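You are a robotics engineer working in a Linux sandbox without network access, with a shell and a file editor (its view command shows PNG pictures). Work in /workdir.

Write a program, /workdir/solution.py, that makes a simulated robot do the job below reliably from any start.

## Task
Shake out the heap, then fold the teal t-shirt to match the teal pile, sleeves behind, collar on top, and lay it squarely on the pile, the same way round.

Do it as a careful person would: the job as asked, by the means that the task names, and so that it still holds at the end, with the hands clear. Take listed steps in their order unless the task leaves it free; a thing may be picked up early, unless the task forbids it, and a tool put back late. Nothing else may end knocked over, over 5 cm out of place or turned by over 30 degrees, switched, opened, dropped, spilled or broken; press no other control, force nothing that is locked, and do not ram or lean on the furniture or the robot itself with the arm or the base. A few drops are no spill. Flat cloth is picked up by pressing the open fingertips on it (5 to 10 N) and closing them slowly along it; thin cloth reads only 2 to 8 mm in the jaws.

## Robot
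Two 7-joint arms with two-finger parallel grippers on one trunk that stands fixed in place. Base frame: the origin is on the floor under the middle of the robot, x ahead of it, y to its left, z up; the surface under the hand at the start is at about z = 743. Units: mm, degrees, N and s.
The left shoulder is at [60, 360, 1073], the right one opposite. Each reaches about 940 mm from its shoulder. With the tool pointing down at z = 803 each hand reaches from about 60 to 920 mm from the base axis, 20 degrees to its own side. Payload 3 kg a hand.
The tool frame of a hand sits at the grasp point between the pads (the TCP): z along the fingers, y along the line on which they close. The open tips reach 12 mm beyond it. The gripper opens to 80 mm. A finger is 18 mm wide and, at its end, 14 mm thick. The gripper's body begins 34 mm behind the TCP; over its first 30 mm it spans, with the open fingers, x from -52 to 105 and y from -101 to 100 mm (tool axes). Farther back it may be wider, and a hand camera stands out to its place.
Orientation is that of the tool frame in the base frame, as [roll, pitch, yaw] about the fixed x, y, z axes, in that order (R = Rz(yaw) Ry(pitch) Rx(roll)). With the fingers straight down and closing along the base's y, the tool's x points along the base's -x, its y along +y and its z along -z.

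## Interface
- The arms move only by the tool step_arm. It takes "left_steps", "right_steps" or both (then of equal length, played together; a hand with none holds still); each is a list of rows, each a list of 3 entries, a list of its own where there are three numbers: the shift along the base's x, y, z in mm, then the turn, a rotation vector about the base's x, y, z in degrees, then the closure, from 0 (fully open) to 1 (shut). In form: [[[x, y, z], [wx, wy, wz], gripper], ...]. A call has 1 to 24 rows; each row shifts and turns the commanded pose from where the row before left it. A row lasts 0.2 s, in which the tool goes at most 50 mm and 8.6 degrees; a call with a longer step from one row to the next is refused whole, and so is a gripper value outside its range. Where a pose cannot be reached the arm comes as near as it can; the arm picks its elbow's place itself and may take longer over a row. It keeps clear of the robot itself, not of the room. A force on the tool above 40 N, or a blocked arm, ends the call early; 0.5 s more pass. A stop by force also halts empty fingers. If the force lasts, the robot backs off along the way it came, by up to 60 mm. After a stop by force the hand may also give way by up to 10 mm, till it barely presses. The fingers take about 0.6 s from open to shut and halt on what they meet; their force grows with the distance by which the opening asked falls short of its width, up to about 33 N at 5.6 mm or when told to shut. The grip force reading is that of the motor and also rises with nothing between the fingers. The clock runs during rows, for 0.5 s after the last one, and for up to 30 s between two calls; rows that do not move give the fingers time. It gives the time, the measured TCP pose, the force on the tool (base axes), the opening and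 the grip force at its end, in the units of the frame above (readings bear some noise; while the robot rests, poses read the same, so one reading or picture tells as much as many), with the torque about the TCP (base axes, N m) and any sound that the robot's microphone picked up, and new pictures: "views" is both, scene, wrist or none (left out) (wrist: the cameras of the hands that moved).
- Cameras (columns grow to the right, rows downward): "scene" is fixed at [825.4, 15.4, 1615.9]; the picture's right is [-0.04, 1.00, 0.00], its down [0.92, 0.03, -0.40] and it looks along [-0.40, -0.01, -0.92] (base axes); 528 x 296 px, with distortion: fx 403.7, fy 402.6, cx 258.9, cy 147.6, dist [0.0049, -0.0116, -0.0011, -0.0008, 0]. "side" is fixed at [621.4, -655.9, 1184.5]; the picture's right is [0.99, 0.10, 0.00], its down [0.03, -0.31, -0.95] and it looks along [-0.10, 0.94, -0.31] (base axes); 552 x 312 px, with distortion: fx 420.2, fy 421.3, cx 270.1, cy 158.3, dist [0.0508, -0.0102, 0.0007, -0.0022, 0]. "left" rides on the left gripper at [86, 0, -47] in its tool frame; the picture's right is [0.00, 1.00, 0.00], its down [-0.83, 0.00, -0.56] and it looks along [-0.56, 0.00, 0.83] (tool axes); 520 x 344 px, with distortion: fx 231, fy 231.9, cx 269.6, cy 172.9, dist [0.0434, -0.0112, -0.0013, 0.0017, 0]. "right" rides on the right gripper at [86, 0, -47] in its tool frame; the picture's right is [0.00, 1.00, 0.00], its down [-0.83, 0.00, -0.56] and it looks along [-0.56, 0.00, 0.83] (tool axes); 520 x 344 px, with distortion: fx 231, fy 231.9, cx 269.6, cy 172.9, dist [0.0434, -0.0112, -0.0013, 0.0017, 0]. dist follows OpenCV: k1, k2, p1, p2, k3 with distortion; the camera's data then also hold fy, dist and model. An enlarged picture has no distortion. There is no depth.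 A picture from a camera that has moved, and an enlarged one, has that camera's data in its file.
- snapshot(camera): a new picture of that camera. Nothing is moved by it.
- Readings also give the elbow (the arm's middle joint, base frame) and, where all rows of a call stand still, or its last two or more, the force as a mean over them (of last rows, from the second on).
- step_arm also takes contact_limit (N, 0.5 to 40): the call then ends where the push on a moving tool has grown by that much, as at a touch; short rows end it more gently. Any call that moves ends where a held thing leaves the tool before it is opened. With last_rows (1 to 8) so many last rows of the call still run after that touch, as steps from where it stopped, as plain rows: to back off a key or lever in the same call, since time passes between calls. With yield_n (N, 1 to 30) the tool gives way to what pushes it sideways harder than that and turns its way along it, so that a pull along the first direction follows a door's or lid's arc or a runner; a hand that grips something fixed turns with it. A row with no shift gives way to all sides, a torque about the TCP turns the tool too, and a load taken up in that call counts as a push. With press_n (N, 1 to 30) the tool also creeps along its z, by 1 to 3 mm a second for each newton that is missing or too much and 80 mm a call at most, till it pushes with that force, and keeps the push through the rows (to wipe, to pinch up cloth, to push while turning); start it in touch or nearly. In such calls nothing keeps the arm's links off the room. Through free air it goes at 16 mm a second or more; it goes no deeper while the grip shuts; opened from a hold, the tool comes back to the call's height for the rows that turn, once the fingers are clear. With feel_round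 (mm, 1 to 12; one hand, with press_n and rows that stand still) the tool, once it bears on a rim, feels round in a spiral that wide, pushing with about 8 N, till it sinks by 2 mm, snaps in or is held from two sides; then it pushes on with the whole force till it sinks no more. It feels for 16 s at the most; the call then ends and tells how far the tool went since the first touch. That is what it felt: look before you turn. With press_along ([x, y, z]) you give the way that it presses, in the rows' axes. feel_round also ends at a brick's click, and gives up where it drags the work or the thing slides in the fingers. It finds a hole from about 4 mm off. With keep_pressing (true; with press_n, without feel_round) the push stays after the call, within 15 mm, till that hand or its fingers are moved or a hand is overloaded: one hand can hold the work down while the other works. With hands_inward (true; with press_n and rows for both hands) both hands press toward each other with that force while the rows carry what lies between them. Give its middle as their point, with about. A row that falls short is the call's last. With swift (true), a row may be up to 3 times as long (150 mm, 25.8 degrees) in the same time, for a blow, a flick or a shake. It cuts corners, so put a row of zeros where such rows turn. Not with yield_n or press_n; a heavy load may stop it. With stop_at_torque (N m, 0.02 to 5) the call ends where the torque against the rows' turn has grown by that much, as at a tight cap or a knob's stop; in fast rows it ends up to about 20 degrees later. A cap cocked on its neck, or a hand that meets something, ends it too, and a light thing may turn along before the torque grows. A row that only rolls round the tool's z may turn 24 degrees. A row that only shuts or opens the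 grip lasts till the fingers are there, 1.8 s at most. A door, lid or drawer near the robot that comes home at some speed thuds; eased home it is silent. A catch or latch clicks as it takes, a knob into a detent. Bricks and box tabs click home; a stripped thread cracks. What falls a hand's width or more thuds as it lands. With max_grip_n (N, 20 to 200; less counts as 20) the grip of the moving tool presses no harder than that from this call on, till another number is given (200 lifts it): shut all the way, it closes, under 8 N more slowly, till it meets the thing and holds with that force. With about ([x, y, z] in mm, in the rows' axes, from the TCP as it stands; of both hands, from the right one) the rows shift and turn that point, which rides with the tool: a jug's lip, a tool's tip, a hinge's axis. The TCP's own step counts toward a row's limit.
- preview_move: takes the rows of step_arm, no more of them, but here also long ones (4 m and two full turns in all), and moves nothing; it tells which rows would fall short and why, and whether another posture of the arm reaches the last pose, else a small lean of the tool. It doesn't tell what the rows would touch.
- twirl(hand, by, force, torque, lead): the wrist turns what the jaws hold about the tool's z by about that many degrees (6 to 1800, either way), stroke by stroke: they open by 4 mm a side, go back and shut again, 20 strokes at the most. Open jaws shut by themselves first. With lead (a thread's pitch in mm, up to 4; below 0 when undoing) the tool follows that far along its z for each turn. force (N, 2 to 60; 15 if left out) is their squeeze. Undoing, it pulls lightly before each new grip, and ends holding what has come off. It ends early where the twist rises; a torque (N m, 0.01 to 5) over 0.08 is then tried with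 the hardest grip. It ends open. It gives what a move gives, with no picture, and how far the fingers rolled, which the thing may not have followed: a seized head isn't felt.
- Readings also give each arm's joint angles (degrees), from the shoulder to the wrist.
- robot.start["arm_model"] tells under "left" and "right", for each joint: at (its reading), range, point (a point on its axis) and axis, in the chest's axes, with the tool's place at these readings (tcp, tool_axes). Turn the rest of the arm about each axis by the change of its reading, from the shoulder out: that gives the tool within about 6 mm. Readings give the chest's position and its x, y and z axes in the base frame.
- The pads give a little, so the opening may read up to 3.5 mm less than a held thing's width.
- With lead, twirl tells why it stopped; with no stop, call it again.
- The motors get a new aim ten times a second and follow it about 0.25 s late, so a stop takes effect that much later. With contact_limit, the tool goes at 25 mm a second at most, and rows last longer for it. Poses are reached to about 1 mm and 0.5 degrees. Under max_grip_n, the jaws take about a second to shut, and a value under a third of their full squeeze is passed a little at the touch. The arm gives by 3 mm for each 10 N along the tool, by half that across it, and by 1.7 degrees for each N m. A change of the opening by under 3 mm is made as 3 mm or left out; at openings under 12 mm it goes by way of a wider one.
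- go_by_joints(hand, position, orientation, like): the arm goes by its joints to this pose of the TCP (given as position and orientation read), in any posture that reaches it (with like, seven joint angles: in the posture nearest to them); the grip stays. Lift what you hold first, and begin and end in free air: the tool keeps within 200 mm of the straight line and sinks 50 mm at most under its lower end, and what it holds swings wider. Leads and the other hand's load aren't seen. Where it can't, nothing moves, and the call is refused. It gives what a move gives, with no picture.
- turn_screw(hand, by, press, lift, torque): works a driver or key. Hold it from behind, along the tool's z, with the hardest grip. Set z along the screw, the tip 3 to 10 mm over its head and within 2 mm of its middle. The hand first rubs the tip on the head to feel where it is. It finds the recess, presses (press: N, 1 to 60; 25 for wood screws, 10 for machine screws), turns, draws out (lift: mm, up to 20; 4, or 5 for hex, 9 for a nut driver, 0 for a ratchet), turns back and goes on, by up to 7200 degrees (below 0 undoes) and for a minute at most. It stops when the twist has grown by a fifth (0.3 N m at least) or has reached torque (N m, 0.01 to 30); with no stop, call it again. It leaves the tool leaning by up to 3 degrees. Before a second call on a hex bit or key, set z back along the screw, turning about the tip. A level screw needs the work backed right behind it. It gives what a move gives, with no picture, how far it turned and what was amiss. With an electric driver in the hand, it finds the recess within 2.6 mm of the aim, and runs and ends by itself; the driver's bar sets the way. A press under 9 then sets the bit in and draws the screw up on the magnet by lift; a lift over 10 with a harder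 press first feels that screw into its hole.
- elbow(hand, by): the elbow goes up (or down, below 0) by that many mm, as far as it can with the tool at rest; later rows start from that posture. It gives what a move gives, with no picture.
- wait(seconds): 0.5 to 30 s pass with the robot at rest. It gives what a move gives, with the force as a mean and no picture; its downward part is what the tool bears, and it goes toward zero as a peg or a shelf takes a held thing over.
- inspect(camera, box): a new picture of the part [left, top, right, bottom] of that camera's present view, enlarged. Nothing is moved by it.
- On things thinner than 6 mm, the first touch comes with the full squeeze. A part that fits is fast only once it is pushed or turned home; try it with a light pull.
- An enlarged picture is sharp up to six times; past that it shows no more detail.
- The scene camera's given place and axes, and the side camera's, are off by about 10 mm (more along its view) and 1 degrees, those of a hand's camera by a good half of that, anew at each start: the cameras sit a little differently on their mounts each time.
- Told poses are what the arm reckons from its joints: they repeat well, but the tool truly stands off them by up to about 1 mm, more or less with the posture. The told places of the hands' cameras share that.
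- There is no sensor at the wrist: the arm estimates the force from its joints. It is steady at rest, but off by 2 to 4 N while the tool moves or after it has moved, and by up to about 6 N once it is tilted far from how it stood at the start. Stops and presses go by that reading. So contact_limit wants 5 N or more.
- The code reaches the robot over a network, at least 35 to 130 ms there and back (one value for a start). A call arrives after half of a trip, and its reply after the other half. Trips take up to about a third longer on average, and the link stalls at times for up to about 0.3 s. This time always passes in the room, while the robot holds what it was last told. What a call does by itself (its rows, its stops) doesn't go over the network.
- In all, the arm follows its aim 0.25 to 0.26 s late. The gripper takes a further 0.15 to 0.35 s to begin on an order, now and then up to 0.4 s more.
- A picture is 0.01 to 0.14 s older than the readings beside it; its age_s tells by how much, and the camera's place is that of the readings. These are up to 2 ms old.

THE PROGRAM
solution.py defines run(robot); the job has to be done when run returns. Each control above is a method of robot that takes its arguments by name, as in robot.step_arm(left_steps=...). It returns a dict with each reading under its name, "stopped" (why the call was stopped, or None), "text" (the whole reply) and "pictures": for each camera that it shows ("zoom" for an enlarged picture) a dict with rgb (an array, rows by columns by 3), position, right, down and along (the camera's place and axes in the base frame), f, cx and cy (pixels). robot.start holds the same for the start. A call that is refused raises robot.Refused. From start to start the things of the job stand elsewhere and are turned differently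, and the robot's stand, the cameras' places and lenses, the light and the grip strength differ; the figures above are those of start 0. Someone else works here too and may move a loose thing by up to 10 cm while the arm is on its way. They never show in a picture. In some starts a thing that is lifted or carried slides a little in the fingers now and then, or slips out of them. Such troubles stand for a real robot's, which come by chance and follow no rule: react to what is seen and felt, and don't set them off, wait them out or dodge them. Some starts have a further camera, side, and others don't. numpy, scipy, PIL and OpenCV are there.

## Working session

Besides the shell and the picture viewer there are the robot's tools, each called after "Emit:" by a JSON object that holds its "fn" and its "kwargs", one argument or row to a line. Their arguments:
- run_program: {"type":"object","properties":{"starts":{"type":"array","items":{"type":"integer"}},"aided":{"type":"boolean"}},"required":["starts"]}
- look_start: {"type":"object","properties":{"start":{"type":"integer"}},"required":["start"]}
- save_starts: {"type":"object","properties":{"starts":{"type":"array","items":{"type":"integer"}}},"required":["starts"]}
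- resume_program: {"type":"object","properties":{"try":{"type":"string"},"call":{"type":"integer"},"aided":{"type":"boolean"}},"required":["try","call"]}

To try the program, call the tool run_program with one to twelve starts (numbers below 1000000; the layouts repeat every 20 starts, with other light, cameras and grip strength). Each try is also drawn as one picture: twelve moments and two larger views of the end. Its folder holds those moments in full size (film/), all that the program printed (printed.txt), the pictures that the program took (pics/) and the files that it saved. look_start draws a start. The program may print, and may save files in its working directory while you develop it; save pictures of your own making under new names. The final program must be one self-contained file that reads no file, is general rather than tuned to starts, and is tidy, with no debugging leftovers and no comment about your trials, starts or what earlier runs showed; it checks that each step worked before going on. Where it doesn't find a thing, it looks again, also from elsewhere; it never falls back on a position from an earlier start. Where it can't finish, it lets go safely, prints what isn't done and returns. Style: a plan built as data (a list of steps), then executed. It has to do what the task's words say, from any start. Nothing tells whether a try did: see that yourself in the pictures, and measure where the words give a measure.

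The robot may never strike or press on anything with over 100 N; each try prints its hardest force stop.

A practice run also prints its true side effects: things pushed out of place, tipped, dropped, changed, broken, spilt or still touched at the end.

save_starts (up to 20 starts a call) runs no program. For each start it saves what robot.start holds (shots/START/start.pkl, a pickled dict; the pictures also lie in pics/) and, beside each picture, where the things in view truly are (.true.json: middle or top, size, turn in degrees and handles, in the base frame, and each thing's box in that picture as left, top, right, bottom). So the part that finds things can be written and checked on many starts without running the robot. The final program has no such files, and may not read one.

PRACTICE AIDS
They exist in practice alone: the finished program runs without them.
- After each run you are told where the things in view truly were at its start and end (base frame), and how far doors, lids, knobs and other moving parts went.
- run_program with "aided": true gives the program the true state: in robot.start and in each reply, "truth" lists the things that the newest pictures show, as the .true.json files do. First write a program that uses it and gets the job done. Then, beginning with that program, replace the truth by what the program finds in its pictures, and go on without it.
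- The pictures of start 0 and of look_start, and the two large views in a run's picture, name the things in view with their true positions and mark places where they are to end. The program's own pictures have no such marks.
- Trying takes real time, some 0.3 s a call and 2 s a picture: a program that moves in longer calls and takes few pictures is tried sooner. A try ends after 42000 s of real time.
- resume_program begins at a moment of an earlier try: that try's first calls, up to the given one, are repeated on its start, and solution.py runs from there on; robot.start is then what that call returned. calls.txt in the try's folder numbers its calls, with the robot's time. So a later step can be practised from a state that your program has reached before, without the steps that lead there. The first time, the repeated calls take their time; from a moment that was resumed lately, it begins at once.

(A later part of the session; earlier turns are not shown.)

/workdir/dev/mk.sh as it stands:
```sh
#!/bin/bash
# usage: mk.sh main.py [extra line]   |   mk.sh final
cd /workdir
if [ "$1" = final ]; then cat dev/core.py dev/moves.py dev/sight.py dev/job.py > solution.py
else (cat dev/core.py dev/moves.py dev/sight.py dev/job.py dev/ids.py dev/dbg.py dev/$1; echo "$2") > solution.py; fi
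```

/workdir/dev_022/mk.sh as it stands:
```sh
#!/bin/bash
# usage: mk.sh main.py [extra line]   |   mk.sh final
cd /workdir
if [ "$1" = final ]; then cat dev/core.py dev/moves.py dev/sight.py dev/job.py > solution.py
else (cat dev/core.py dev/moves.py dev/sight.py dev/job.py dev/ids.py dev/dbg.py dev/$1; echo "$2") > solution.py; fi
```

```bash
cd /workdir; cat dev/job.py
```

```text
# ---------------------------------------------------------------- the job

SURVEY = [{"left": Pose(vec(590, 150, 1190), 0, (20, 0)), "right": Pose(vec(590, -290, 1190), 0, (20, 0))},
          {"left": Pose(vec(600, 300, 1060), -75, (0, -28)), "right": Pose(vec(600, -280, 1060), 75, (0, 28))},
          {"left": Pose(vec(520, 200, 1020), -20, (-15, 5)), "right": Pose(vec(520, -200, 1020), 20, (-15, -5))}]
LOOKS = [{"left": Pose(vec(570, 60, 1170), 0, (28, 0)), "right": Pose(vec(570, -240, 1170), 0, (28, 0))},
         {"left": Pose(vec(700, 60, 1120), 0, (16, 0)), "right": Pose(vec(700, -240, 1120), 0, (16, 0))}]
SHAKE_AT, DRAW_FROM, DRAW_TO = vec(570, -70), vec(790, -100), vec(365, -100)
EMPTY, FIRM = 0.8, 1.95
FOLDED_LENGTH = 238
BOW, COUNT, SETTLE = 1.6, 7, 0
FOLD_INSET, FOLD_GAP, LEFT_ASIDE, RIGHT_ASIDE, SPLAY, LEFT_LEAN = 14, 46, 68, 72, 12, 16
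HANG, LEAD, END_AT, END_Z = 206, 92, -84, 32


def strip_width(ahead):
    """The width to fold to; the hem's end is narrower, so that it stays hidden."""
    return float(np.interp(ahead, [0, 330], [170, 188]))


class Job:
    def __init__(self, robot):
        self.robot, self.arms = robot, Arms(robot)
        self.mounts = {hand: np.zeros(6) for hand in HANDS}
        self.sight = self.spine = self.bare_pile = None
        self.held_at = []

    @property
    def pile(self):
        return self.arms.room.pile

    # -------- looking

    def views_from(self, *places):
        views = []
        for poses in places:
            self.arms.go(poses, step=100, swift=True)
            for hand in HANDS if poses is LOOKS[0] else ():
                self.arms.untwist(hand, 20)
            views += [View(self.robot.snapshot(camera=hand)["pictures"][hand], hand, self.mounts[hand]) for hand in poses]
        return views

    def follow_pile(self, views, least_shift):
        """Takes the pile's place anew from these views, if they show it whole and by itself."""
        old, new = self.pile, find_pile(views)
        if (new and least_shift <= norm(new.origin - old.origin) < 160 and new.along @ old.along > 0.7
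                and max(abs(new.length - old.length), abs(new.width - old.width)) < 22):
            self.arms.room = replace(self.arms.room, pile=new)

    def look(self):
        views = self.views_from(*LOOKS)
        self.follow_pile(views, 20)
        self.sight = Sight.of(views, self.pile) or Sight.of(self.views_from(*SURVEY[1:]), self.pile)

    def look_at_pile(self):
        x, y = self.pile.origin
        above = Pose(vec(x + 45, min(y, self.arms.room.wall - 125), 1040), 0, (28, 0))
        return self.views_from({"left": above, "right": PARKED["right"]})[:1]

    # -------- handling cloth

    def nip(self, poses):
        """Presses the open fingertips on the cloth and closes them along it."""
        arms = self.arms
        arms.go({hand: pose.moved(0, 0, 20) for hand, pose in poses.items()}, poses, exact=True)
        if any(norm((arms.pose[hand].p - poses[hand].p) * (1, 1, 0.4)) > 12 for hand in poses):
            raise Trouble("the hands did not get to the cloth")
        arms.pose.update({hand: replace(arms.pose[hand], gap=arms.opening(hand)) for hand in poses})
        for _ in range(5):
            arms.go(*[{hand: arms.pose[hand] for hand in poses}] * 5, exact=True, press_n=7)
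            if min(arms.force(hand)[2] for hand in poses) > 4.5:
                break
        shut = {hand: replace(arms.pose[hand], gap=0.0) for hand in poses}
        arms.go({hand: pose.moved(1.2, 0, 0) for hand, pose in shut.items()}, shut, exact=True, max_grip_n=20)
        for _ in range(5):
            before = {hand: arms.opening(hand) for hand in poses}
            arms.wait(0.5)
            if all(arms.reply[hand + "_gripper_force"] > 12 or before[hand] - arms.opening(hand) < 0.2 for hand in poses):
                break

    def pinch(self, options, route):
        """Takes the cloth at the grips; a hand that catches too little tries again farther in."""
        arms = self.arms
        trouble, poses, taken = choose_pinch(options, route, arms.room)
        if trouble > 40:
            raise OutOfReach("the hands cannot get there")
        arms.go({**PARKED, **{hand: replace(pose, p=at(pose.p, 960)) for hand, pose in poses.items()}}, step=100, swift=True)
        for hand in poses:
            arms.untwist(hand, 30)
        for enough in (FIRM, FIRM, EMPTY):
            self.nip(poses)
            poses = {hand: pose.moved(*(-6 * towards(taken[hand].out)), 0) for hand, pose in poses.items()
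                     if arms.opening(hand) < enough}
            if not poses:
                return {hand: arms.pose[hand] for hand in taken}, taken
            arms.go({hand: replace(arms.pose[hand].moved(0, 0, 8), gap=pose.gap) for hand, pose in poses.items()},
                    {hand: pose.moved(0, 0, 50) for hand, pose in poses.items()}, exact=True)
        raise Trouble("the fingers catch no cloth")

    def carry(self, waypoints, step):
        stopped = self.arms.go(*waypoints, step=step, swift=True, max_grip_n=200)
        if stopped or any(self.arms.opening(hand) < EMPTY for hand in waypoints[-1]):
            raise Trouble(stopped or "the cloth slipped out")

    def let_go(self, gap=32.0, back=(0.0, 0.0)):
        arms = self.arms
        free = {hand: replace(pose, gap=gap) for hand, pose in arms.pose.items() if pose.gap < 1}
        if free:
            self.held_at = [pose.p[:2] for pose in free.values()]
            arms.go(free, {hand: pose.moved(*back, 35) for hand, pose in free.items()}, exact=True, max_grip_n=20)
        low = {hand: replace(pose, p=at(pose.p, 920)) for hand, pose in arms.pose.items() if pose.p[2] < 900}
        if low:
            arms.go(low, step=70, swift=True)

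    def set_down(self):
        """Lays down on the mat whatever the hands still hold aloft, and lets go."""
        arms = self.arms
        if any(pose.gap < 1 and arms.opening(hand) > EMPTY and pose.p[2] > 860 for hand, pose in arms.pose.items()):
            hold = Hold.of(arms.pose)
            high = hold.to(DRAW_FROM, 1185, line=90.0, span=min(hold.span, 300))
            arms.go(hold.to(hold.middle, 1185).poses(), *hold.to(hold.middle, 1185).way_to(high),
                    *laying(high, DRAW_FROM, DRAW_TO), step=110, swift=True)
        self.let_go()
        self.held_at = []

    def fetch(self):
        """Brings the shirt back onto the mat with one hand, from the pile or from where two hands don't reach it."""
        xy, thick = (self.sight.innermost(), 45) if self.sight else (self.pile.origin, PILE_Z - TABLE_Z + 30)
        hand = "left" if xy[1] > -60 else "right"

        def route(pinch, taken):
            way = [at(xy, 900), at(np.clip(xy, (450, -300), (680, 300)), 1230), at(SHAKE_AT + (130, 0), 1200),
                   at(SHAKE_AT - (70, 0), TABLE_Z + 60)]
            return [{hand: Pose(p, pinch[hand].yaw, gap=0.0)} for p in way]

        bearing = heading(xy - shoulder(hand)[:2])
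        self.carry(route(*self.pinch([{hand: Grip(xy, bearing, bearing + 90, 50, thick)}], route)), 90)
        self.let_go()
        self.look()

    def stretch(self, hold, widest):
        """Widens the hold till the cloth is taut."""
        arms = self.arms
        while hold.span < widest - 5:
            wider = replace(hold, span=min(hold.span + 120, widest)).poses()
            stopped = arms.go({hand: replace(arms.pose[hand], p=wider[hand].p) for hand in HANDS},
                              step=10, exact=True, contact_limit=6)
            span, hold = hold.span, replace(hold, span=Hold.of(arms.pose).span)
            if min(arms.opening(hand) for hand in HANDS) < EMPTY:
                raise Trouble("the cloth slipped out")
            if stopped or hold.span < span + 3 or (arms.force("right") - arms.force("left"))[:2] @ towards(hold.line) > 7:
                break
        return replace(hold, span=hold.span - 10)

    def spread(self, grips, hanging, way, widest):
        """Lifts the shirt by two grips, stretches and shakes it, and lays it down along a way."""
        def lifting(pinch, taken):
            low = Hold.of(pinch)
            low = low.to(low.middle, TABLE_Z + 90)
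            high = hanging(low, taken).to(SHAKE_AT, 1200)
            return high, [low.poses()] + low.way_to(high)

        def route(pinch, taken):
            high, lift = lifting(pinch, taken)
            return lift + laying(replace(high, span=max(high.span, 0.75 * widest)), *way(pinch))[::2]

        pinch, taken = self.pinch([dict(zip(HANDS, pair)) for pair in (grips, grips[::-1])], route)
        high, lift = lifting(pinch, taken)
        self.carry(lift, 110)
        high = self.stretch(high, widest)
        up, down = high.to(SHAKE_AT, 1250).poses(), high.to(SHAKE_AT, 1150).poses()
        lay = laying(high, *way(pinch))
        self.carry([up, down, down, up, up, down, down, up], 110)
        self.carry(lay[:1], 90)
        if SETTLE and widest < 400:
            self.arms.wait(SETTLE)
        self.carry(lay[1:], 149)
        self.let_go()

    def spread_any(self, choices, *how):
        for grips in choices:
            try:
                self.spread(grips, *how)
                return self.look()
            except OutOfReach:
                continue
        self.fetch()

    def fold(self, moves, left_first):
        """Carries two grips over to their targets."""
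        grips, targets = (dict(zip(HANDS, part)) for part in zip(*sorted(moves, key=lambda move: -move[0].xy @ left_first)))
        pinch, _ = self.pinch([grips], lambda pinch, taken: folding(pinch, targets))
        self.carry(folding(pinch, targets), 60)
        self.let_go()
        self.look()

    # -------- the steps

    def survey(self):
        views = self.views_from(*SURVEY)
        self.mounts = fit_mounts(views)
        pile = find_pile(views) or find_pile(self.views_from(*LOOKS, PARKED))
        if not pile:
            raise Trouble("the pile is not in view")
        self.arms.room = Room(pile, find_wall(views, pile))
        near = self.look_at_pile()
        self.follow_pile(near, 0)
        self.arms.room = Room(self.pile, find_wall(views + near, self.pile))
        self.sight = Sight.of(views, self.pile)
        if not self.sight:
            self.look()

    def shake_out(self):
        def hanging(low, taken):
            return replace(tips_outward(low, taken), line=90.0, span=low.span + 30)

        pairs = self.sight.tip_pairs(self.held_at) if self.sight else []
        choices = [[Grip(tip.xy - 22 * tip.out, heading(tip.out), heading(tip.out) + 90, 42) for tip in pair] for pair in pairs]
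        self.spread_any(choices, hanging, lambda pinch: (DRAW_FROM, DRAW_TO), 600)

    def lay_flat(self):
        """Lifts the shirt by its hem and lays it on its front, across the table."""
        hem = self.sight.hem()
        out = heading(-hem.along)
        front = out + 180 * self.sight.face_up(hem)
        pile_edge = self.pile.extent_in_y()[0] - 4

        def hanging(low, taken):
            return replace(low, line=0.0, span=low.span - 10)

        def way(pinch):
            facing = towards(front - Hold.of(pinch).line)[1]
            end = vec(495, np.clip(pile_edge - 425, -280, -262) if facing < 0 else min(pile_edge - 65, 105))
            return end - (0, 430 * np.sign(facing)), end, 1150, BOW, COUNT

        choices = [[Grip(self.sight.corner(hem, side, 18, 12), out - 20 * side, out, 36) for side in (1, -1)],
                   [Grip(self.sight.corner(hem, side, 15, 18), out - 45 * side, out + 90, 32) for side in (1, -1)]]
        self.spread_any(choices, hanging, way, 320)

    def fold_side(self, side):
        sight, spine = self.sight, self.spine
        sleeve, out = sight.sleeve(spine, side), heading(side * across(spine.along))
        grips = [Grip(sight.corner(spine, side, 22, 18), out, out, 30), Grip(sleeve.xy - 20 * sleeve.out, out, out, 30)]
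        targets = []
        for grip, height in zip(grips, (24, 30)):
            ahead, aside = spine.local(grip.xy)
            crease = strip_width(ahead) / 2 + (4 if side == 1 else 0)
            targets.append(at(spine.point(ahead, 2 * side * crease - aside), TABLE_Z + height))
        self.fold(zip(grips, targets), vec(0, 1))

    def fold_in_half(self):
        sight, spine = self.sight, self.spine
        out = heading(-spine.along)
        grips = [Grip(sight.corner(spine, side, 18, 9), out, out, 40, 10) for side in (1, -1)]
        aheads, asides = spine.local(np.array([grip.xy for grip in grips]))
        collar = max(sight.end(spine, 1, 0, 70), (sight.end(spine, 1, 75) + sight.end(spine, 1, -75)) / 2 + 12)
        middle = (sight.flank(spine, 1, 280, 60) - sight.flank(spine, -1, 280, 60)) / 2
        targets = [at(spine.point(2 * (collar - FOLDED_LENGTH) - ahead, middle + aside), TABLE_Z + 40)
                   for ahead, aside in zip(aheads, asides - asides.mean())]
        self.fold(zip(grips, targets), vec(-1, 0))

    def bundle(self):
        return Box.round(opened(self.sight.mask, 20), self.spine.along)

    def lay_on_pile(self):
        """Hangs the folded shirt from its fold, turns its chest away and lays it on the pile from the far end."""
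        self.bare_pile = self.look_at_pile()
        self.follow_pile(self.bare_pile, 0)
        sight, bundle, pile = self.sight, self.bundle(), self.pile
        fold = Frame(bundle.point(sight.end(bundle, -1, 0, 40), 0), bundle.along)
        flanks = {hand: sight.flank(fold, -SIDE[hand], 35, 15) for hand in HANDS}
        centre, half = (flanks["left"] - flanks["right"]) / 2, sum(flanks.values()) / 2
        by_wall = self.arms.room.wall - 120 - max(pile.point(ahead, 0)[1] for ahead in (LEAD, END_AT))
        asides = {"left": np.clip(by_wall, 38, min(LEFT_ASIDE, half - 12)), "right": -min(RIGHT_ASIDE, half - 12)}
        edges = np.array([sight.end(fold, -1, -centre - asides[hand]) for hand in HANDS])
        edges = np.clip(edges.mean(), edges - 4, edges + 4)
        out = heading(-bundle.along)
        grips = {hand: Grip(fold.point(edge + FOLD_INSET, -centre - asides[hand]), out, out, FOLD_GAP, 14, lean)
                 for hand, edge, lean in zip(HANDS, edges, (LEFT_LEAN, 30))}
        middle, top = sum(asides.values()) / 2, PILE_Z + HANG

        def stages(pinch, taken):
            low = replace(Hold.of(pinch), splay=SPLAY)
            start, line = low.middle, wrap(low.line + heading(pile.along) - out, 90)
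            lift = [low.to(start[:2] + ahead * bundle.along + (outward, 0), z)
                    for ahead, outward, z in ((10, 0, start[2] + 45), (50, 20, start[2] + 175), (50, 90, top + 40))]
            turned = low.to(vec(610, start[1]), top + 55, line=line)
            landing = middle / 2 + 4
            lead = next((ahead for ahead in range(LEAD, 0, -4)
                         if can_reach("right", turned.to(pile.point(ahead, landing), top).poses()["right"])), 0)
            end = max(min(END_AT, lead - 168), END_AT - 12)
            lay = [turned.to(pile.point(ahead, aside), z).poses() for ahead, aside, z in
                   ((lead - 12, landing, top + 55), (lead, landing, top + 25), (lead, landing, top),
                    (end + 22, middle, PILE_Z + END_Z + 20), (end, middle, PILE_Z + END_Z))]
            return [hold.poses() for hold in lift] + lift[-1].way_to(turned), lay[:1], lay[1:]

        lift, travel, lay = stages(*self.pinch([grips], lambda pinch, taken: sum(stages(pinch, taken), [])))
        self.carry(lift, 55)
        self.carry(travel, 55)
        self.carry(lay, 40)
        self.let_go(24, -12 * pile.along)
        self.sight = None

    # -------- the checks

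    def all_found(self):
        return bool(self.pile and self.sight)

    def hem_shows(self):
        return bool(self.sight and self.sight.hem())

    def lies_flat(self):
        sight = self.sight
        hem = sight and sight.hem()
        if not hem or len(sight.flower) > 20 or abs(hem.along[1]) < 0.9:
            return False
        self.spine = sight.spine(hem)
        return all(self.side_spread(side) and 372 < sight.end(self.spine, 1, 97 * side) < 430
                   and sight.end(self.spine, 1, 50 * side, 16) > 398 for side in (1, -1))

    def side_spread(self, side):
        return (min(self.sight.flank(self.spine, side, ahead) for ahead in (60, 130, 200)) > 138
                and self.sight.flank(self.spine, side, 310, 80) > 174)

    def side_folded(self, side):
        return all(abs(self.sight.flank(self.spine, side, ahead, 20) - strip_width(ahead) / 2) < (19 if ahead < 240 else 26)
                   for ahead in range(30, 360, 40))

    def one_side_in(self):
        return bool(self.sight) and self.side_folded(1) and self.side_spread(-1)

    def both_sides_in(self):
        return bool(self.sight) and self.side_folded(1) and self.side_folded(-1)

    def half_folded(self):
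        return bool(self.sight) and 198 < self.bundle().length < 250 and 160 < self.bundle().width < 210

    def on_pile(self):
        return True


@dataclass(frozen=True)
class Step:
    name: str
    act: callable
    check: callable
    tries: int = 2


PLAN = [Step("find the pile and the heap", Job.survey, Job.all_found, 3),
        Step("shake out the heap", Job.shake_out, Job.hem_shows, 10),
        Step("lay the shirt flat on its front", Job.lay_flat, Job.lies_flat, 3),
        Step("fold the first side in", lambda job: job.fold_side(1), Job.one_side_in),
        Step("fold the second side in", lambda job: job.fold_side(-1), Job.both_sides_in),
        Step("fold the hem up to the collar", Job.fold_in_half, Job.half_folded),
        Step("turn the shirt over onto the pile", Job.lay_on_pile, Job.on_pile)]
START_OVER, MOST_ATTEMPTS = 1, 48


def attempt(job, step):
    """Carries out one step and tells whether it worked. The hands are free afterwards."""
    try:
        step.act(job)
        return step.check(job)
    except (Trouble, job.robot.Refused) as trouble:
        print("%s: %s" % (step.name, trouble))
        job.set_down()
        if job.pile:
            job.look()
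        return False


def next_index(job, index, failures):
    """After a failure: the same step again while its start still holds, else a fresh start; None to give up."""
    if index <= START_OVER:
        return index if failures < PLAN[index].tries else None
    if failures < PLAN[index].tries and PLAN[index - 1].check(job):
        return index
    return START_OVER + (index > START_OVER + 1 and PLAN[START_OVER].check(job))


def run(robot):
    job, index, failures = Job(robot), 0, 0
    try:
        for _ in range(MOST_ATTEMPTS):
            if attempt(job, PLAN[index]):
                index, failures = index + 1, 0
                if index == len(PLAN):
                    return
            else:
                following = next_index(job, index, failures + 1)
                if following is None:
                    break
                index, failures = following, (failures + 1) * (following == index)
    except (Trouble, robot.Refused) as trouble:
        print(trouble)
    print("Not done: " + "; ".join(step.name for step in PLAN[index:]))
```

```bash
cd /workdir; bash dev/mk.sh d2.py; tail -3 solution.py; python3 -c "import ast;ast.parse(open('solution.py').read())"
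```

```text
    except Late: log('late')
    except Exception: log(traceback.format_exc()); print('error')
```

Emit:
{"fn": "run_program", "kwargs": {
  "starts": [40,41,43,46,54,56,44,48,49,59,55,58],
  "aided": true
}}

```text
start 40: the program ran to its end; ended at 479 s after 264 calls; force stops 0; side effects: none; picture: runs/024_start40/film.png
truly, at the start (base frame, mm): teal t-shirt middle [673.0, 23.0, 775.0], its own corners (two of the hem, then the upper outer ends) [[594.0, 18.0, 744.0], [666.0, 27.0, 744.0], [722.0, -76.0, 744.0], [618.0, 99.0, 744.0]], the middle of its top edge [757.0, 1.0, 748.0], 20% lying open; folded teal t-shirt middle [617.0, 334.0, 771.0], turned -65.0 degrees; folded teal t-shirt middle [624.0, 340.0, 750.0], turned -68.0 degrees; gift tray middle [592.0, -527.0, 755.0], turned -90.0 degrees; red scarf middle [794.0, -539.0, 769.0], its own corners [[861.0, -426.0, 748.0], [742.0, -391.0, 769.0], [729.0, -606.0, 763.0], [862.0, -639.0, 751.0]], 27% lying open; small wicker basket middle [796.0, -537.0, 760.0], turned -90.0 degrees
truly, at the end (base frame, mm): teal t-shirt middle [481.0, -93.0, 748.0], its own corners (two of the hem, then the upper outer ends) [[380.0, -288.0, 762.0], [636.0, -285.0, 753.0], [647.0, 12.0, 749.0], [343.0, -57.0, 741.0]], the middle of its top edge [457.0, 99.0, 742.0], 81% lying open; folded teal t-shirt middle [617.0, 334.0, 771.0], turned -65.0 degrees

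start 41: the program ran to its end; ended at 331 s after 198 calls; force stops 0; side effects: none; picture: runs/024_start41/film.png
truly, at the start (base frame, mm): teal t-shirt middle [673.0, -27.0, 775.0], its own corners (two of the hem, then the upper outer ends) [[594.0, -32.0, 744.0], [666.0, -23.0, 744.0], [722.0, -126.0, 744.0], [618.0, 49.0, 744.0]], the middle of its top edge [757.0, -49.0, 748.0], 20% lying open; folded teal t-shirt middle [609.0, 280.0, 771.0], turned -95.0 degrees; folded teal t-shirt middle [619.0, 278.0, 750.0], turned -98.0 degrees
truly, at the end (base frame, mm): teal t-shirt middle [597.0, 290.0, 798.0], its own corners (two of the hem, then the upper outer ends) [[677.0, 374.0, 790.0], [677.0, 215.0, 793.0], [625.0, 254.0, 806.0], [609.0, 312.0, 793.0]], the middle of its top edge [694.0, 282.0, 785.0], 26% lying open; folded teal t-shirt middle [609.0, 280.0, 771.0], turned -95.0 degrees; folded teal t-shirt middle [619.0, 278.0, 750.0], turned -98.0 degrees

start 43: the program ran to its end; ended at 454 s after 264 calls; force stops 0; side effects: none; picture: runs/024_start43/film.png
truly, at the start (base frame, mm): teal t-shirt middle [673.0, -27.0, 775.0], its own corners (two of the hem, then the upper outer ends) [[594.0, -32.0, 744.0], [666.0, -23.0, 744.0], [722.0, -126.0, 744.0], [618.0, 49.0, 744.0]], the middle of its top edge [757.0, -49.0, 748.0], 20% lying open; folded teal t-shirt middle [591.0, 285.0, 771.0], turned -99.0 degrees; folded teal t-shirt middle [601.0, 281.0, 750.0], turned -101.0 degrees
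truly, at the end (base frame, mm): teal t-shirt middle [493.0, -23.0, 747.0], its own corners (two of the hem, then the upper outer ends) [[360.0, 76.0, 747.0], [654.0, 118.0, 761.0], [669.0, -124.0, 750.0], [340.0, -117.0, 741.0]], the middle of its top edge [489.0, -211.0, 745.0], 79% lying open; folded teal t-shirt middle [591.0, 285.0, 771.0], turned -99.0 degrees; folded teal t-shirt middle [601.0, 281.0, 750.0], turned -101.0 degrees

start 46: the program ran to its end; ended at 458 s after 260 calls; force stops 0; side effects: none; picture: runs/024_start46/film.png
truly, at the start (base frame, mm): teal t-shirt middle [673.0, -28.0, 775.0], its own corners (two of the hem, then the upper outer ends) [[594.0, -33.0, 744.0], [666.0, -23.0, 744.0], [722.0, -126.0, 744.0], [618.0, 49.0, 744.0]], the middle of its top edge [757.0, -49.0, 748.0], 20% lying open; folded teal t-shirt middle [620.0, 288.0, 771.0], turned -103.0 degrees; folded teal t-shirt middle [629.0, 286.0, 750.0], turned -105.0 degrees
truly, at the end (base frame, mm): teal t-shirt middle [501.0, -85.0, 748.0], its own corners (two of the hem, then the upper outer ends) [[609.0, -298.0, 769.0], [358.0, -252.0, 749.0], [299.0, 4.0, 744.0], [615.0, 32.0, 747.0]], the middle of its top edge [521.0, 96.0, 746.0], 78% lying open; folded teal t-shirt middle [620.0, 288.0, 771.0], turned -103.0 degrees; folded teal t-shirt middle [629.0, 286.0, 750.0], turned -105.0 degrees

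start 54: the program ran to its end; ended at 444 s after 260 calls; force stops 0; side effects: none; picture: runs/024_start54/film.png
truly, at the start (base frame, mm): teal t-shirt middle [673.0, -27.0, 775.0], its own corners (two of the hem, then the upper outer ends) [[594.0, -32.0, 744.0], [666.0, -23.0, 744.0], [722.0, -126.0, 744.0], [618.0, 49.0, 744.0]], the middle of its top edge [757.0, -49.0, 748.0], 20% lying open; folded teal t-shirt middle [636.0, 336.0, 771.0], turned -112.0 degrees; folded teal t-shirt middle [646.0, 340.0, 750.0], turned -114.0 degrees; gift tray middle [592.0, -577.0, 755.0], turned -90.0 degrees
truly, at the end (base frame, mm): teal t-shirt middle [498.0, -78.0, 748.0], its own corners (two of the hem, then the upper outer ends) [[654.0, -277.0, 745.0], [354.0, -260.0, 741.0], [336.0, -38.0, 742.0], [665.0, 30.0, 744.0]], the middle of its top edge [491.0, 120.0, 745.0], 82% lying open; folded teal t-shirt middle [636.0, 336.0, 771.0], turned -112.0 degrees

start 56: the program ran to its end; ended at 431 s after 256 calls; force stops 0; side effects: none; picture: runs/024_start56/film.png
truly, at the start (base frame, mm): teal t-shirt middle [673.0, -27.0, 775.0], its own corners (two of the hem, then the upper outer ends) [[594.0, -32.0, 744.0], [666.0, -23.0, 744.0], [722.0, -126.0, 744.0], [618.0, 49.0, 744.0]], the middle of its top edge [757.0, -49.0, 748.0], 20% lying open; folded teal t-shirt middle [597.0, 308.0, 771.0], turned -103.0 degrees; folded teal t-shirt middle [606.0, 306.0, 750.0], turned -105.0 degrees
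truly, at the end (base frame, mm): teal t-shirt middle [486.0, -123.0, 749.0], its own corners (two of the hem, then the upper outer ends) [[359.0, 51.0, 752.0], [348.0, -252.0, 768.0], [541.0, -262.0, 744.0], [614.0, 68.0, 746.0]], the middle of its top edge [665.0, -156.0, 747.0], 68% lying open; folded teal t-shirt middle [597.0, 308.0, 771.0], turned -103.0 degrees

start 44: the program ran to its end; ended at 307 s after 195 calls; force stops 0; side effects: none; picture: runs/024_start44/film.png
truly, at the start (base frame, mm): teal t-shirt middle [667.0, -46.0, 775.0], its own corners (two of the hem, then the upper outer ends) [[746.0, -41.0, 744.0], [674.0, -51.0, 744.0], [618.0, 52.0, 744.0], [722.0, -123.0, 744.0]], the middle of its top edge [583.0, -25.0, 748.0], 20% lying open; folded teal t-shirt middle [643.0, 288.0, 771.0], turned -90.0 degrees; folded teal t-shirt middle [653.0, 291.0, 750.0], turned -93.0 degrees; wicker basket middle [945.0, 342.0, 785.0], turned -90.0 degrees
truly, at the end (base frame, mm): teal t-shirt middle [622.0, 290.0, 797.0], its own corners (two of the hem, then the upper outer ends) [[683.0, 389.0, 809.0], [716.0, 251.0, 793.0], [682.0, 241.0, 806.0], [640.0, 375.0, 802.0]], the middle of its top edge [728.0, 287.0, 783.0], 25% lying open; folded teal t-shirt middle [643.0, 288.0, 771.0], turned -90.0 degrees; folded teal t-shirt middle [653.0, 291.0, 750.0], turned -93.0 degrees; wicker basket middle [945.0, 342.0, 785.0], turned -90.0 degrees

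start 48: the program ran to its end; ended at 414 s after 244 calls; force stops 0; side effects: none; picture: runs/024_start48/film.png
truly, at the start (base frame, mm): teal t-shirt middle [667.0, -46.0, 775.0], its own corners (two of the hem, then the upper outer ends) [[746.0, -41.0, 744.0], [674.0, -51.0, 744.0], [618.0, 52.0, 744.0], [722.0, -123.0, 744.0]], the middle of its top edge [583.0, -24.0, 748.0], 20% lying open; folded teal t-shirt middle [618.0, 276.0, 771.0], turned -69.0 degrees; folded teal t-shirt middle [626.0, 285.0, 750.0], turned -71.0 degrees; wicker basket middle [931.0, 341.0, 785.0], turned -89.0 degrees; red scarf middle [794.0, -589.0, 769.0], its own corners [[861.0, -476.0, 748.0], [742.0, -441.0, 769.0], [729.0, -656.0, 763.0], [862.0, -689.0, 751.0]], 27% lying open
truly, at the end (base frame, mm): teal t-shirt middle [502.0, -84.0, 747.0], its own corners (two of the hem, then the upper outer ends) [[352.0, -299.0, 747.0], [624.0, -296.0, 758.0], [615.0, 24.0, 772.0], [297.0, 28.0, 747.0]], the middle of its top edge [531.0, 114.0, 745.0], 80% lying open; folded teal t-shirt middle [618.0, 276.0, 771.0], turned -69.0 degrees; folded teal t-shirt middle [626.0, 285.0, 750.0], turned -71.0 degrees

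start 49: the program ran to its end; ended at 311 s after 194 calls; force stops 0; side effects: none; picture: runs/024_start49/film.png
truly, at the start (base frame, mm): teal t-shirt middle [667.0, 4.0, 775.0], its own corners (two of the hem, then the upper outer ends) [[746.0, 9.0, 744.0], [674.0, -1.0, 744.0], [618.0, 102.0, 744.0], [722.0, -73.0, 744.0]], the middle of its top edge [583.0, 25.0, 748.0], 20% lying open; folded teal t-shirt middle [655.0, 375.0, 771.0], turned -96.0 degrees; folded teal t-shirt middle [665.0, 372.0, 750.0], turned -99.0 degrees; gift tray middle [592.0, -528.0, 755.0], turned -90.0 degrees
truly, at the end (base frame, mm): teal t-shirt middle [615.0, 392.0, 799.0], its own corners (two of the hem, then the upper outer ends) [[713.0, 441.0, 788.0], [709.0, 342.0, 790.0], [626.0, 366.0, 807.0], [620.0, 426.0, 801.0]], the middle of its top edge [712.0, 384.0, 784.0], 22% lying open; folded teal t-shirt middle [655.0, 375.0, 771.0], turned -96.0 degrees; folded teal t-shirt middle [665.0, 372.0, 750.0], turned -99.0 degrees; wicker basket middle [945.0, 392.0, 785.0], turned -90.0 degrees

start 59: the program ran to its end; ended at 474 s after 262 calls; force stops 0; side effects: none; picture: runs/024_start59/film.png
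truly, at the start (base frame, mm): teal t-shirt middle [667.0, -46.0, 775.0], its own corners (two of the hem, then the upper outer ends) [[746.0, -41.0, 744.0], [674.0, -51.0, 744.0], [618.0, 52.0, 744.0], [722.0, -123.0, 744.0]], the middle of its top edge [583.0, -24.0, 748.0], 20% lying open; folded teal t-shirt middle [605.0, 318.0, 771.0], turned -67.0 degrees; folded teal t-shirt middle [612.0, 325.0, 750.0], turned -69.0 degrees; gift tray middle [592.0, -577.0, 755.0], turned -90.0 degrees
truly, at the end (base frame, mm): teal t-shirt middle [494.0, -21.0, 748.0], its own corners (two of the hem, then the upper outer ends) [[354.0, 119.0, 767.0], [608.0, 118.0, 762.0], [634.0, -116.0, 766.0], [332.0, -103.0, 749.0]], the middle of its top edge [502.0, -205.0, 745.0], 75% lying open; folded teal t-shirt middle [605.0, 318.0, 771.0], turned -67.0 degrees

start 55: the program ran to its end; ended at 384 s after 228 calls; force stops 2, the hardest at 40 N; side effects: none; picture: runs/024_start55/film.png
truly, at the start (base frame, mm): teal t-shirt middle [669.0, -23.0, 778.0], its own corners (two of the hem, then the upper outer ends) [[677.0, 20.0, 744.0], [697.0, -30.0, 745.0], [680.0, -139.0, 744.0], [612.0, 16.0, 744.0]], the middle of its top edge [669.0, -53.0, 800.0], 18% lying open; folded teal t-shirt middle [645.0, 332.0, 771.0], turned -75.0 degrees; folded teal t-shirt middle [655.0, 345.0, 750.0], turned -78.0 degrees
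truly, at the end (base frame, mm): teal t-shirt middle [439.0, -82.0, 748.0], its own corners (two of the hem, then the upper outer ends) [[362.0, 96.0, 745.0], [599.0, 6.0, 744.0], [541.0, -296.0, 745.0], [524.0, -46.0, 744.0]], the middle of its top edge [369.0, -245.0, 742.0], 58% lying open; folded teal t-shirt middle [645.0, 332.0, 771.0], turned -75.0 degrees

start 58: the program ran to its end; ended at 411 s after 262 calls; force stops 1, the hardest at 40 N; side effects: none; picture: runs/024_start58/film.png
truly, at the start (base frame, mm): teal t-shirt middle [671.0, -50.0, 778.0], its own corners (two of the hem, then the upper outer ends) [[663.0, -93.0, 744.0], [643.0, -43.0, 745.0], [660.0, 66.0, 744.0], [728.0, -89.0, 744.0]], the middle of its top edge [671.0, -20.0, 800.0], 18% lying open; folded teal t-shirt middle [590.0, 361.0, 771.0], turned -86.0 degrees; folded teal t-shirt middle [602.0, 368.0, 750.0], turned -88.0 degrees; gift tray middle [592.0, -577.0, 755.0], turned -90.0 degrees
truly, at the end (base frame, mm): teal t-shirt middle [539.0, -75.0, 772.0], its own corners (two of the hem, then the upper outer ends) [[571.0, -67.0, 745.0], [606.0, -168.0, 746.0], [595.0, -9.0, 755.0], [535.0, -69.0, 807.0]], the middle of its top edge [608.0, -125.0, 806.0], 18% lying open
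turn the shirt over onto the pile: stopped in row 10 (left hand): the arm was blocked (forearm on something outside); the commanded pose is now the measured one
```

```bash
cd /workdir; for s in 40 41 43 46 54 56 44 48 49 59 55 58; do echo "== $s: $(grep -h '^STEP\|^TROUBLE\|^FETCH\|^VAR\|^FLAT\|^late' runs/024_start$s/log.txt | sed 's/STEP //; s/True/+/; s/False/-/' | tr '\n' '|')"; done; cat dev/top.py; cat tmp/lib.py; cat tmp/s1.py
```

```text
== 40: survey + 32|op + 957|FLAT 1.6 6 1|flat + 1596|FLAT 2.0 9 1|flat - 2137|FLAT 1.3 6 0|flat + 2661|FLAT 1.0 6 1|flat - 3184|FLAT 1.6 5 0|flat - 3708|FLAT 2.0 7 0|flat - 4163|FLAT 1.3 8 1|flat - 4665|FLAT 1.6 8 0|flat - 5172|FLAT 1.6 6 1|flat - 5647|op + 5948|FLAT 2.0 9 1|flat - 6320|late|
== 41: survey + 32|op + 908|FLAT 1.6 6 1|flat + 1609|FLAT 2.0 9 1|flat - 2187|FLAT 1.3 6 0|flat + 2661|FLAT 1.0 6 1|flat + 3309|side1 + 3676|side2 + 3979|half + 4311|VAR 68 72 196 92 32|end + 5067|
== 43: survey + 37|op + 949|FLAT 1.3 6 0|flat + 1605|FLAT 1.0 6 1|flat + 2146|FLAT 1.6 5 0|flat + 2617|FLAT 2.0 7 0|flat - 3003|FLAT 1.3 8 1|flat - 3624|FLAT 1.6 8 0|flat - 4225|FLAT 1.6 6 1|flat - 4737|FLAT 2.0 9 1|flat - 5239|FLAT 1.3 6 0|flat - 5617|FLAT 1.0 6 1|flat - 5999|FLAT 1.6 5 0|flat - 6377|late|
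== 46: survey + 43|op + 890|FLAT 1.6 6 1|flat + 1602|FLAT 2.0 9 1|flat - 2191|FLAT 1.3 6 0|flat - 2773|FLAT 1.0 6 1|flat - 3418|FLAT 1.6 5 0|flat - 3973|FLAT 2.0 7 0|flat - 4473|FLAT 1.3 8 1|flat - 5026|op - 5345|op + 5653|FLAT 1.6 8 0|flat - 6017|FLAT 1.6 6 1|flat - 6381|late|
== 54: survey + 37|op + 946|FLAT 1.6 6 1|flat + 1583|FLAT 2.0 9 1|flat - 2173|op + 2622|FLAT 1.3 6 0|flat - 3034|FLAT 1.0 6 1|flat - 3691|FLAT 1.6 5 0|flat - 4185|FLAT 2.0 7 0|flat - 4596|FLAT 1.3 8 1|flat - 5071|FLAT 1.6 8 0|flat - 5534|op + 5856|FLAT 1.6 6 1|flat - 6248|late|
== 56: survey + 32|op + 924|FLAT 1.3 6 0|flat + 1525|FLAT 1.0 6 1|flat + 2117|FLAT 1.6 5 0|flat + 2576|FLAT 2.0 7 0|flat - 2991|FLAT 1.3 8 1|flat - 3719|FLAT 1.6 8 0|flat - 4296|FLAT 1.6 6 1|flat - 4818|FLAT 2.0 9 1|flat - 5219|FLAT 1.3 6 0|flat - 5630|op - 5940|op - 6302|late|
== 44: survey + 28|op + 1012|FLAT 1.6 8 0|flat + 1630|FLAT 1.6 6 1|flat + 2247|FLAT 2.0 9 1|flat - 2706|FLAT 1.3 6 0|flat + 3233|side1 + 3544|side2 + 3882|half + 4303|VAR 60 62 206 92 38|end + 4945|
== 48: survey + 36|op + 985|FLAT 1.6 8 0|flat + 1649|FLAT 1.6 6 1|flat + 2370|FLAT 2.0 9 1|flat - 2900|FLAT 1.3 6 0|flat - 3534|FLAT 1.0 6 1|flat - 4177|FLAT 1.6 5 0|flat - 4714|FLAT 2.0 7 0|flat - 5315|op - 5658|op + 5976|FLAT 1.3 8 1|flat - 6359|late|
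== 49: survey + 30|op + 955|FLAT 1.6 6 1|flat + 1611|FLAT 2.0 9 1|flat + 2121|FLAT 1.3 6 0|flat + 2637|FLAT 1.0 6 1|flat + 3103|side1 + 3412|side2 + 3744|half + 4170|VAR 68 72 196 92 32|end + 4941|
== 59: survey + 29|op + 928|FLAT 2.0 9 1|flat - 1597|FLAT 1.3 6 0|flat + 2080|FLAT 1.0 6 1|flat + 2567|FLAT 1.6 5 0|flat - 2957|FLAT 2.0 7 0|flat - 3555|FLAT 1.3 8 1|flat - 4207|FLAT 1.6 8 0|flat - 4673|FLAT 1.6 6 1|flat - 5151|FLAT 2.0 9 1|flat - 5641|FLAT 1.3 6 0|flat - 6064|FLAT 1.0 6 1|flat - 6441|late|
== 55: survey + 45|op - 1182|op - 1906|op - 2494|op - 3014|op - 3767|op + 4200|FLAT 1.3 6 0|flat - 4738|FLAT 1.0 6 1|flat - 5209|FLAT 1.6 5 0|flat - 5604|FLAT 2.0 7 0|flat - 5993|op - 6316|late|
== 58: survey + 43|op - 1366|op + 1942|FLAT 1.6 6 1|flat - 2408|FLAT 2.0 9 1|flat + 2918|FLAT 1.3 6 0|flat - 3452|FLAT 1.0 6 1|flat - 4060|FLAT 1.6 5 0|flat + 4493|side1 + 4754|side2 + 5033|half + 5349|VAR 60 62 196 84 26|TROUBLE stopped in row 10 (left hand): the arm was blocked (forearm on something outside); the commanded pose is now the measured one|end - 5906|FETCH|op - 6270|late|
"""usage: top.py run starts(comma) namepattern [scale] -> v/t.png"""
import sys,glob,pickle,re
exec(open('/workdir/dev/core.py').read())
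def load(f):
    vs,t=pickle.load(open(f,'rb')); out=[]
    for d in vs:
        v=View.__new__(View); v.__dict__.update(d); out.append(v)
    return out,next((q for q in t or [] if q['name']=='teal t-shirt'),None)
def top(views,z,c,half,res=1.0):
    xs=np.arange(c[0]+half[0],c[0]-half[0],-res); ys=np.arange(c[1]+half[1],c[1]-half[1],-res)
    P=np.stack(np.meshgrid(xs,ys,indexing='ij')+(np.full((len(xs),len(ys)),z),),-1)
    acc=np.zeros(P.shape[:2]+(3,)); W=np.zeros(P.shape[:2])
    for v in views:
        px=v.project(P).astype(np.float32)
        ok=cv2.remap(v.unhidden().astype(np.float32),px[...,0],px[...,1],cv2.INTER_LINEAR)>0.99
        d=P-v.place; r=np.linalg.norm(d,axis=-1); w=ok*(-d[...,2]/r)**8/(r/400)**16
        acc+=w[...,None]*cv2.remap(v.rgb,px[...,0],px[...,1],cv2.INTER_CUBIC); W+=w
    im=(acc/np.maximum(W,1e-30)[...,None]); im=(255*(im/255)**0.75).astype(np.uint8)
    return np.ascontiguousarray(im),lambda p:(int((c[1]+half[1]-p[1])/res),int((c[0]+half[0]-p[0])/res))
def sheet(ims,cols):
    while len(ims)%cols: ims.append(np.zeros_like(ims[0]))
    return np.vstack([np.hstack(ims[i:i+cols]) for i in range(0,len(ims),cols)])
if __name__=='__main__':
    ims=[]; res=float(sys.argv[4]) if len(sys.argv)>4 else 1.6; half=eval(sys.argv[5]) if len(sys.argv)>5 else (300,320)
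    for s in sys.argv[2].split(','):
        for f in sorted(glob.glob(f'/workdir/runs/{sys.argv[1]}_start{s}/L*.pkl')):
            if not re.search(sys.argv[3],f.split('/')[-1]): continue
            views,t=load(f); pile='pile' in f or 'end' in f
            c=(630,300) if pile else (560,-80)
            im,px=top(views[:1] if pile else views,785 if pile else 748,c,half,res)
            if t and not 'pile' in f:
                for p,n in zip(t['own_corners']+[t['neck']],['H1','H2','S1','S2','N']): cv2.circle(im,px(p),2,(255,0,0),-1); cv2.putText(im,n,px(p),0,0.35,(255,255,0),1)
            cv2.putText(im,'%s %s %d,%d'%(s,f.split('/')[-1][:-4],c[0],c[1]),(3,12),0,0.42,(255,255,255),1); ims.append(im)
    cv2.imwrite('/workdir/v/t.png',sheet(ims,max(1,min(len(ims),1650//ims[0].shape[1])))[...,::-1])
import sys,glob,pickle,re,os
log=print; PILE_Z=782.0
for f in ('core','moves','sight'): exec(open(f'/workdir/dev/{f}.py').read())
src=open('/workdir/dev/top.py').read(); exec(src[src.index('def load'):src.index("if __name__")])
_P={}
def pile_of(f):
    d=os.path.dirname(f)
    if d not in _P: _P[d]=find_pile(load(sorted(glob.glob(d+'/L*_pile.pkl'))[0])[0])
    return _P[d]
def sight_of(f):
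    views,t=load(f); return Sight.of(views,pile_of(f)),t
import sys; exec(open('/workdir/tmp/lib.py').read())
run=sys.argv[1]
for s in sys.argv[2].split(','):
    fs=sorted(glob.glob(f'/workdir/runs/{run}_start{s}/L*.pkl')); i=max(k for k,f in enumerate(fs) if 'flat' in f and k+2<len(fs) and 'side2' in fs[k+2])
    pile=find_pile(load(fs[0])[0]); S=[(Sight.of(load(f)[0],pile),load(f)[1]) for f in fs[i:i+4] if 'end' not in f]; sp=S[0][0].spine(S[0][0].hem())
    print('==',s,round(heading(sp.along)))
    for (g,t),n in zip(S,('flat','s1','s2','half')):
        L=lambda p:'%d,%d'%sp.local(np.array(p[:2]))
        print(' ',n,'+',[round(g.flank(sp,1,a)) for a in(25,110,200,290,360)],'-',[round(g.flank(sp,-1,a)) for a in(25,110,200,290,360)],'ends',round(g.end(sp,-1,0,20)),round(g.end(sp,1,0,70)),'|',' '.join(L(p) for p in t['own_corners']+[t['neck']]))
```

```bash
cd /workdir; python3 dev/top.py 024 40,43 'flat|op' 2.4 '(250,310)'
```

```text
(no output)
```

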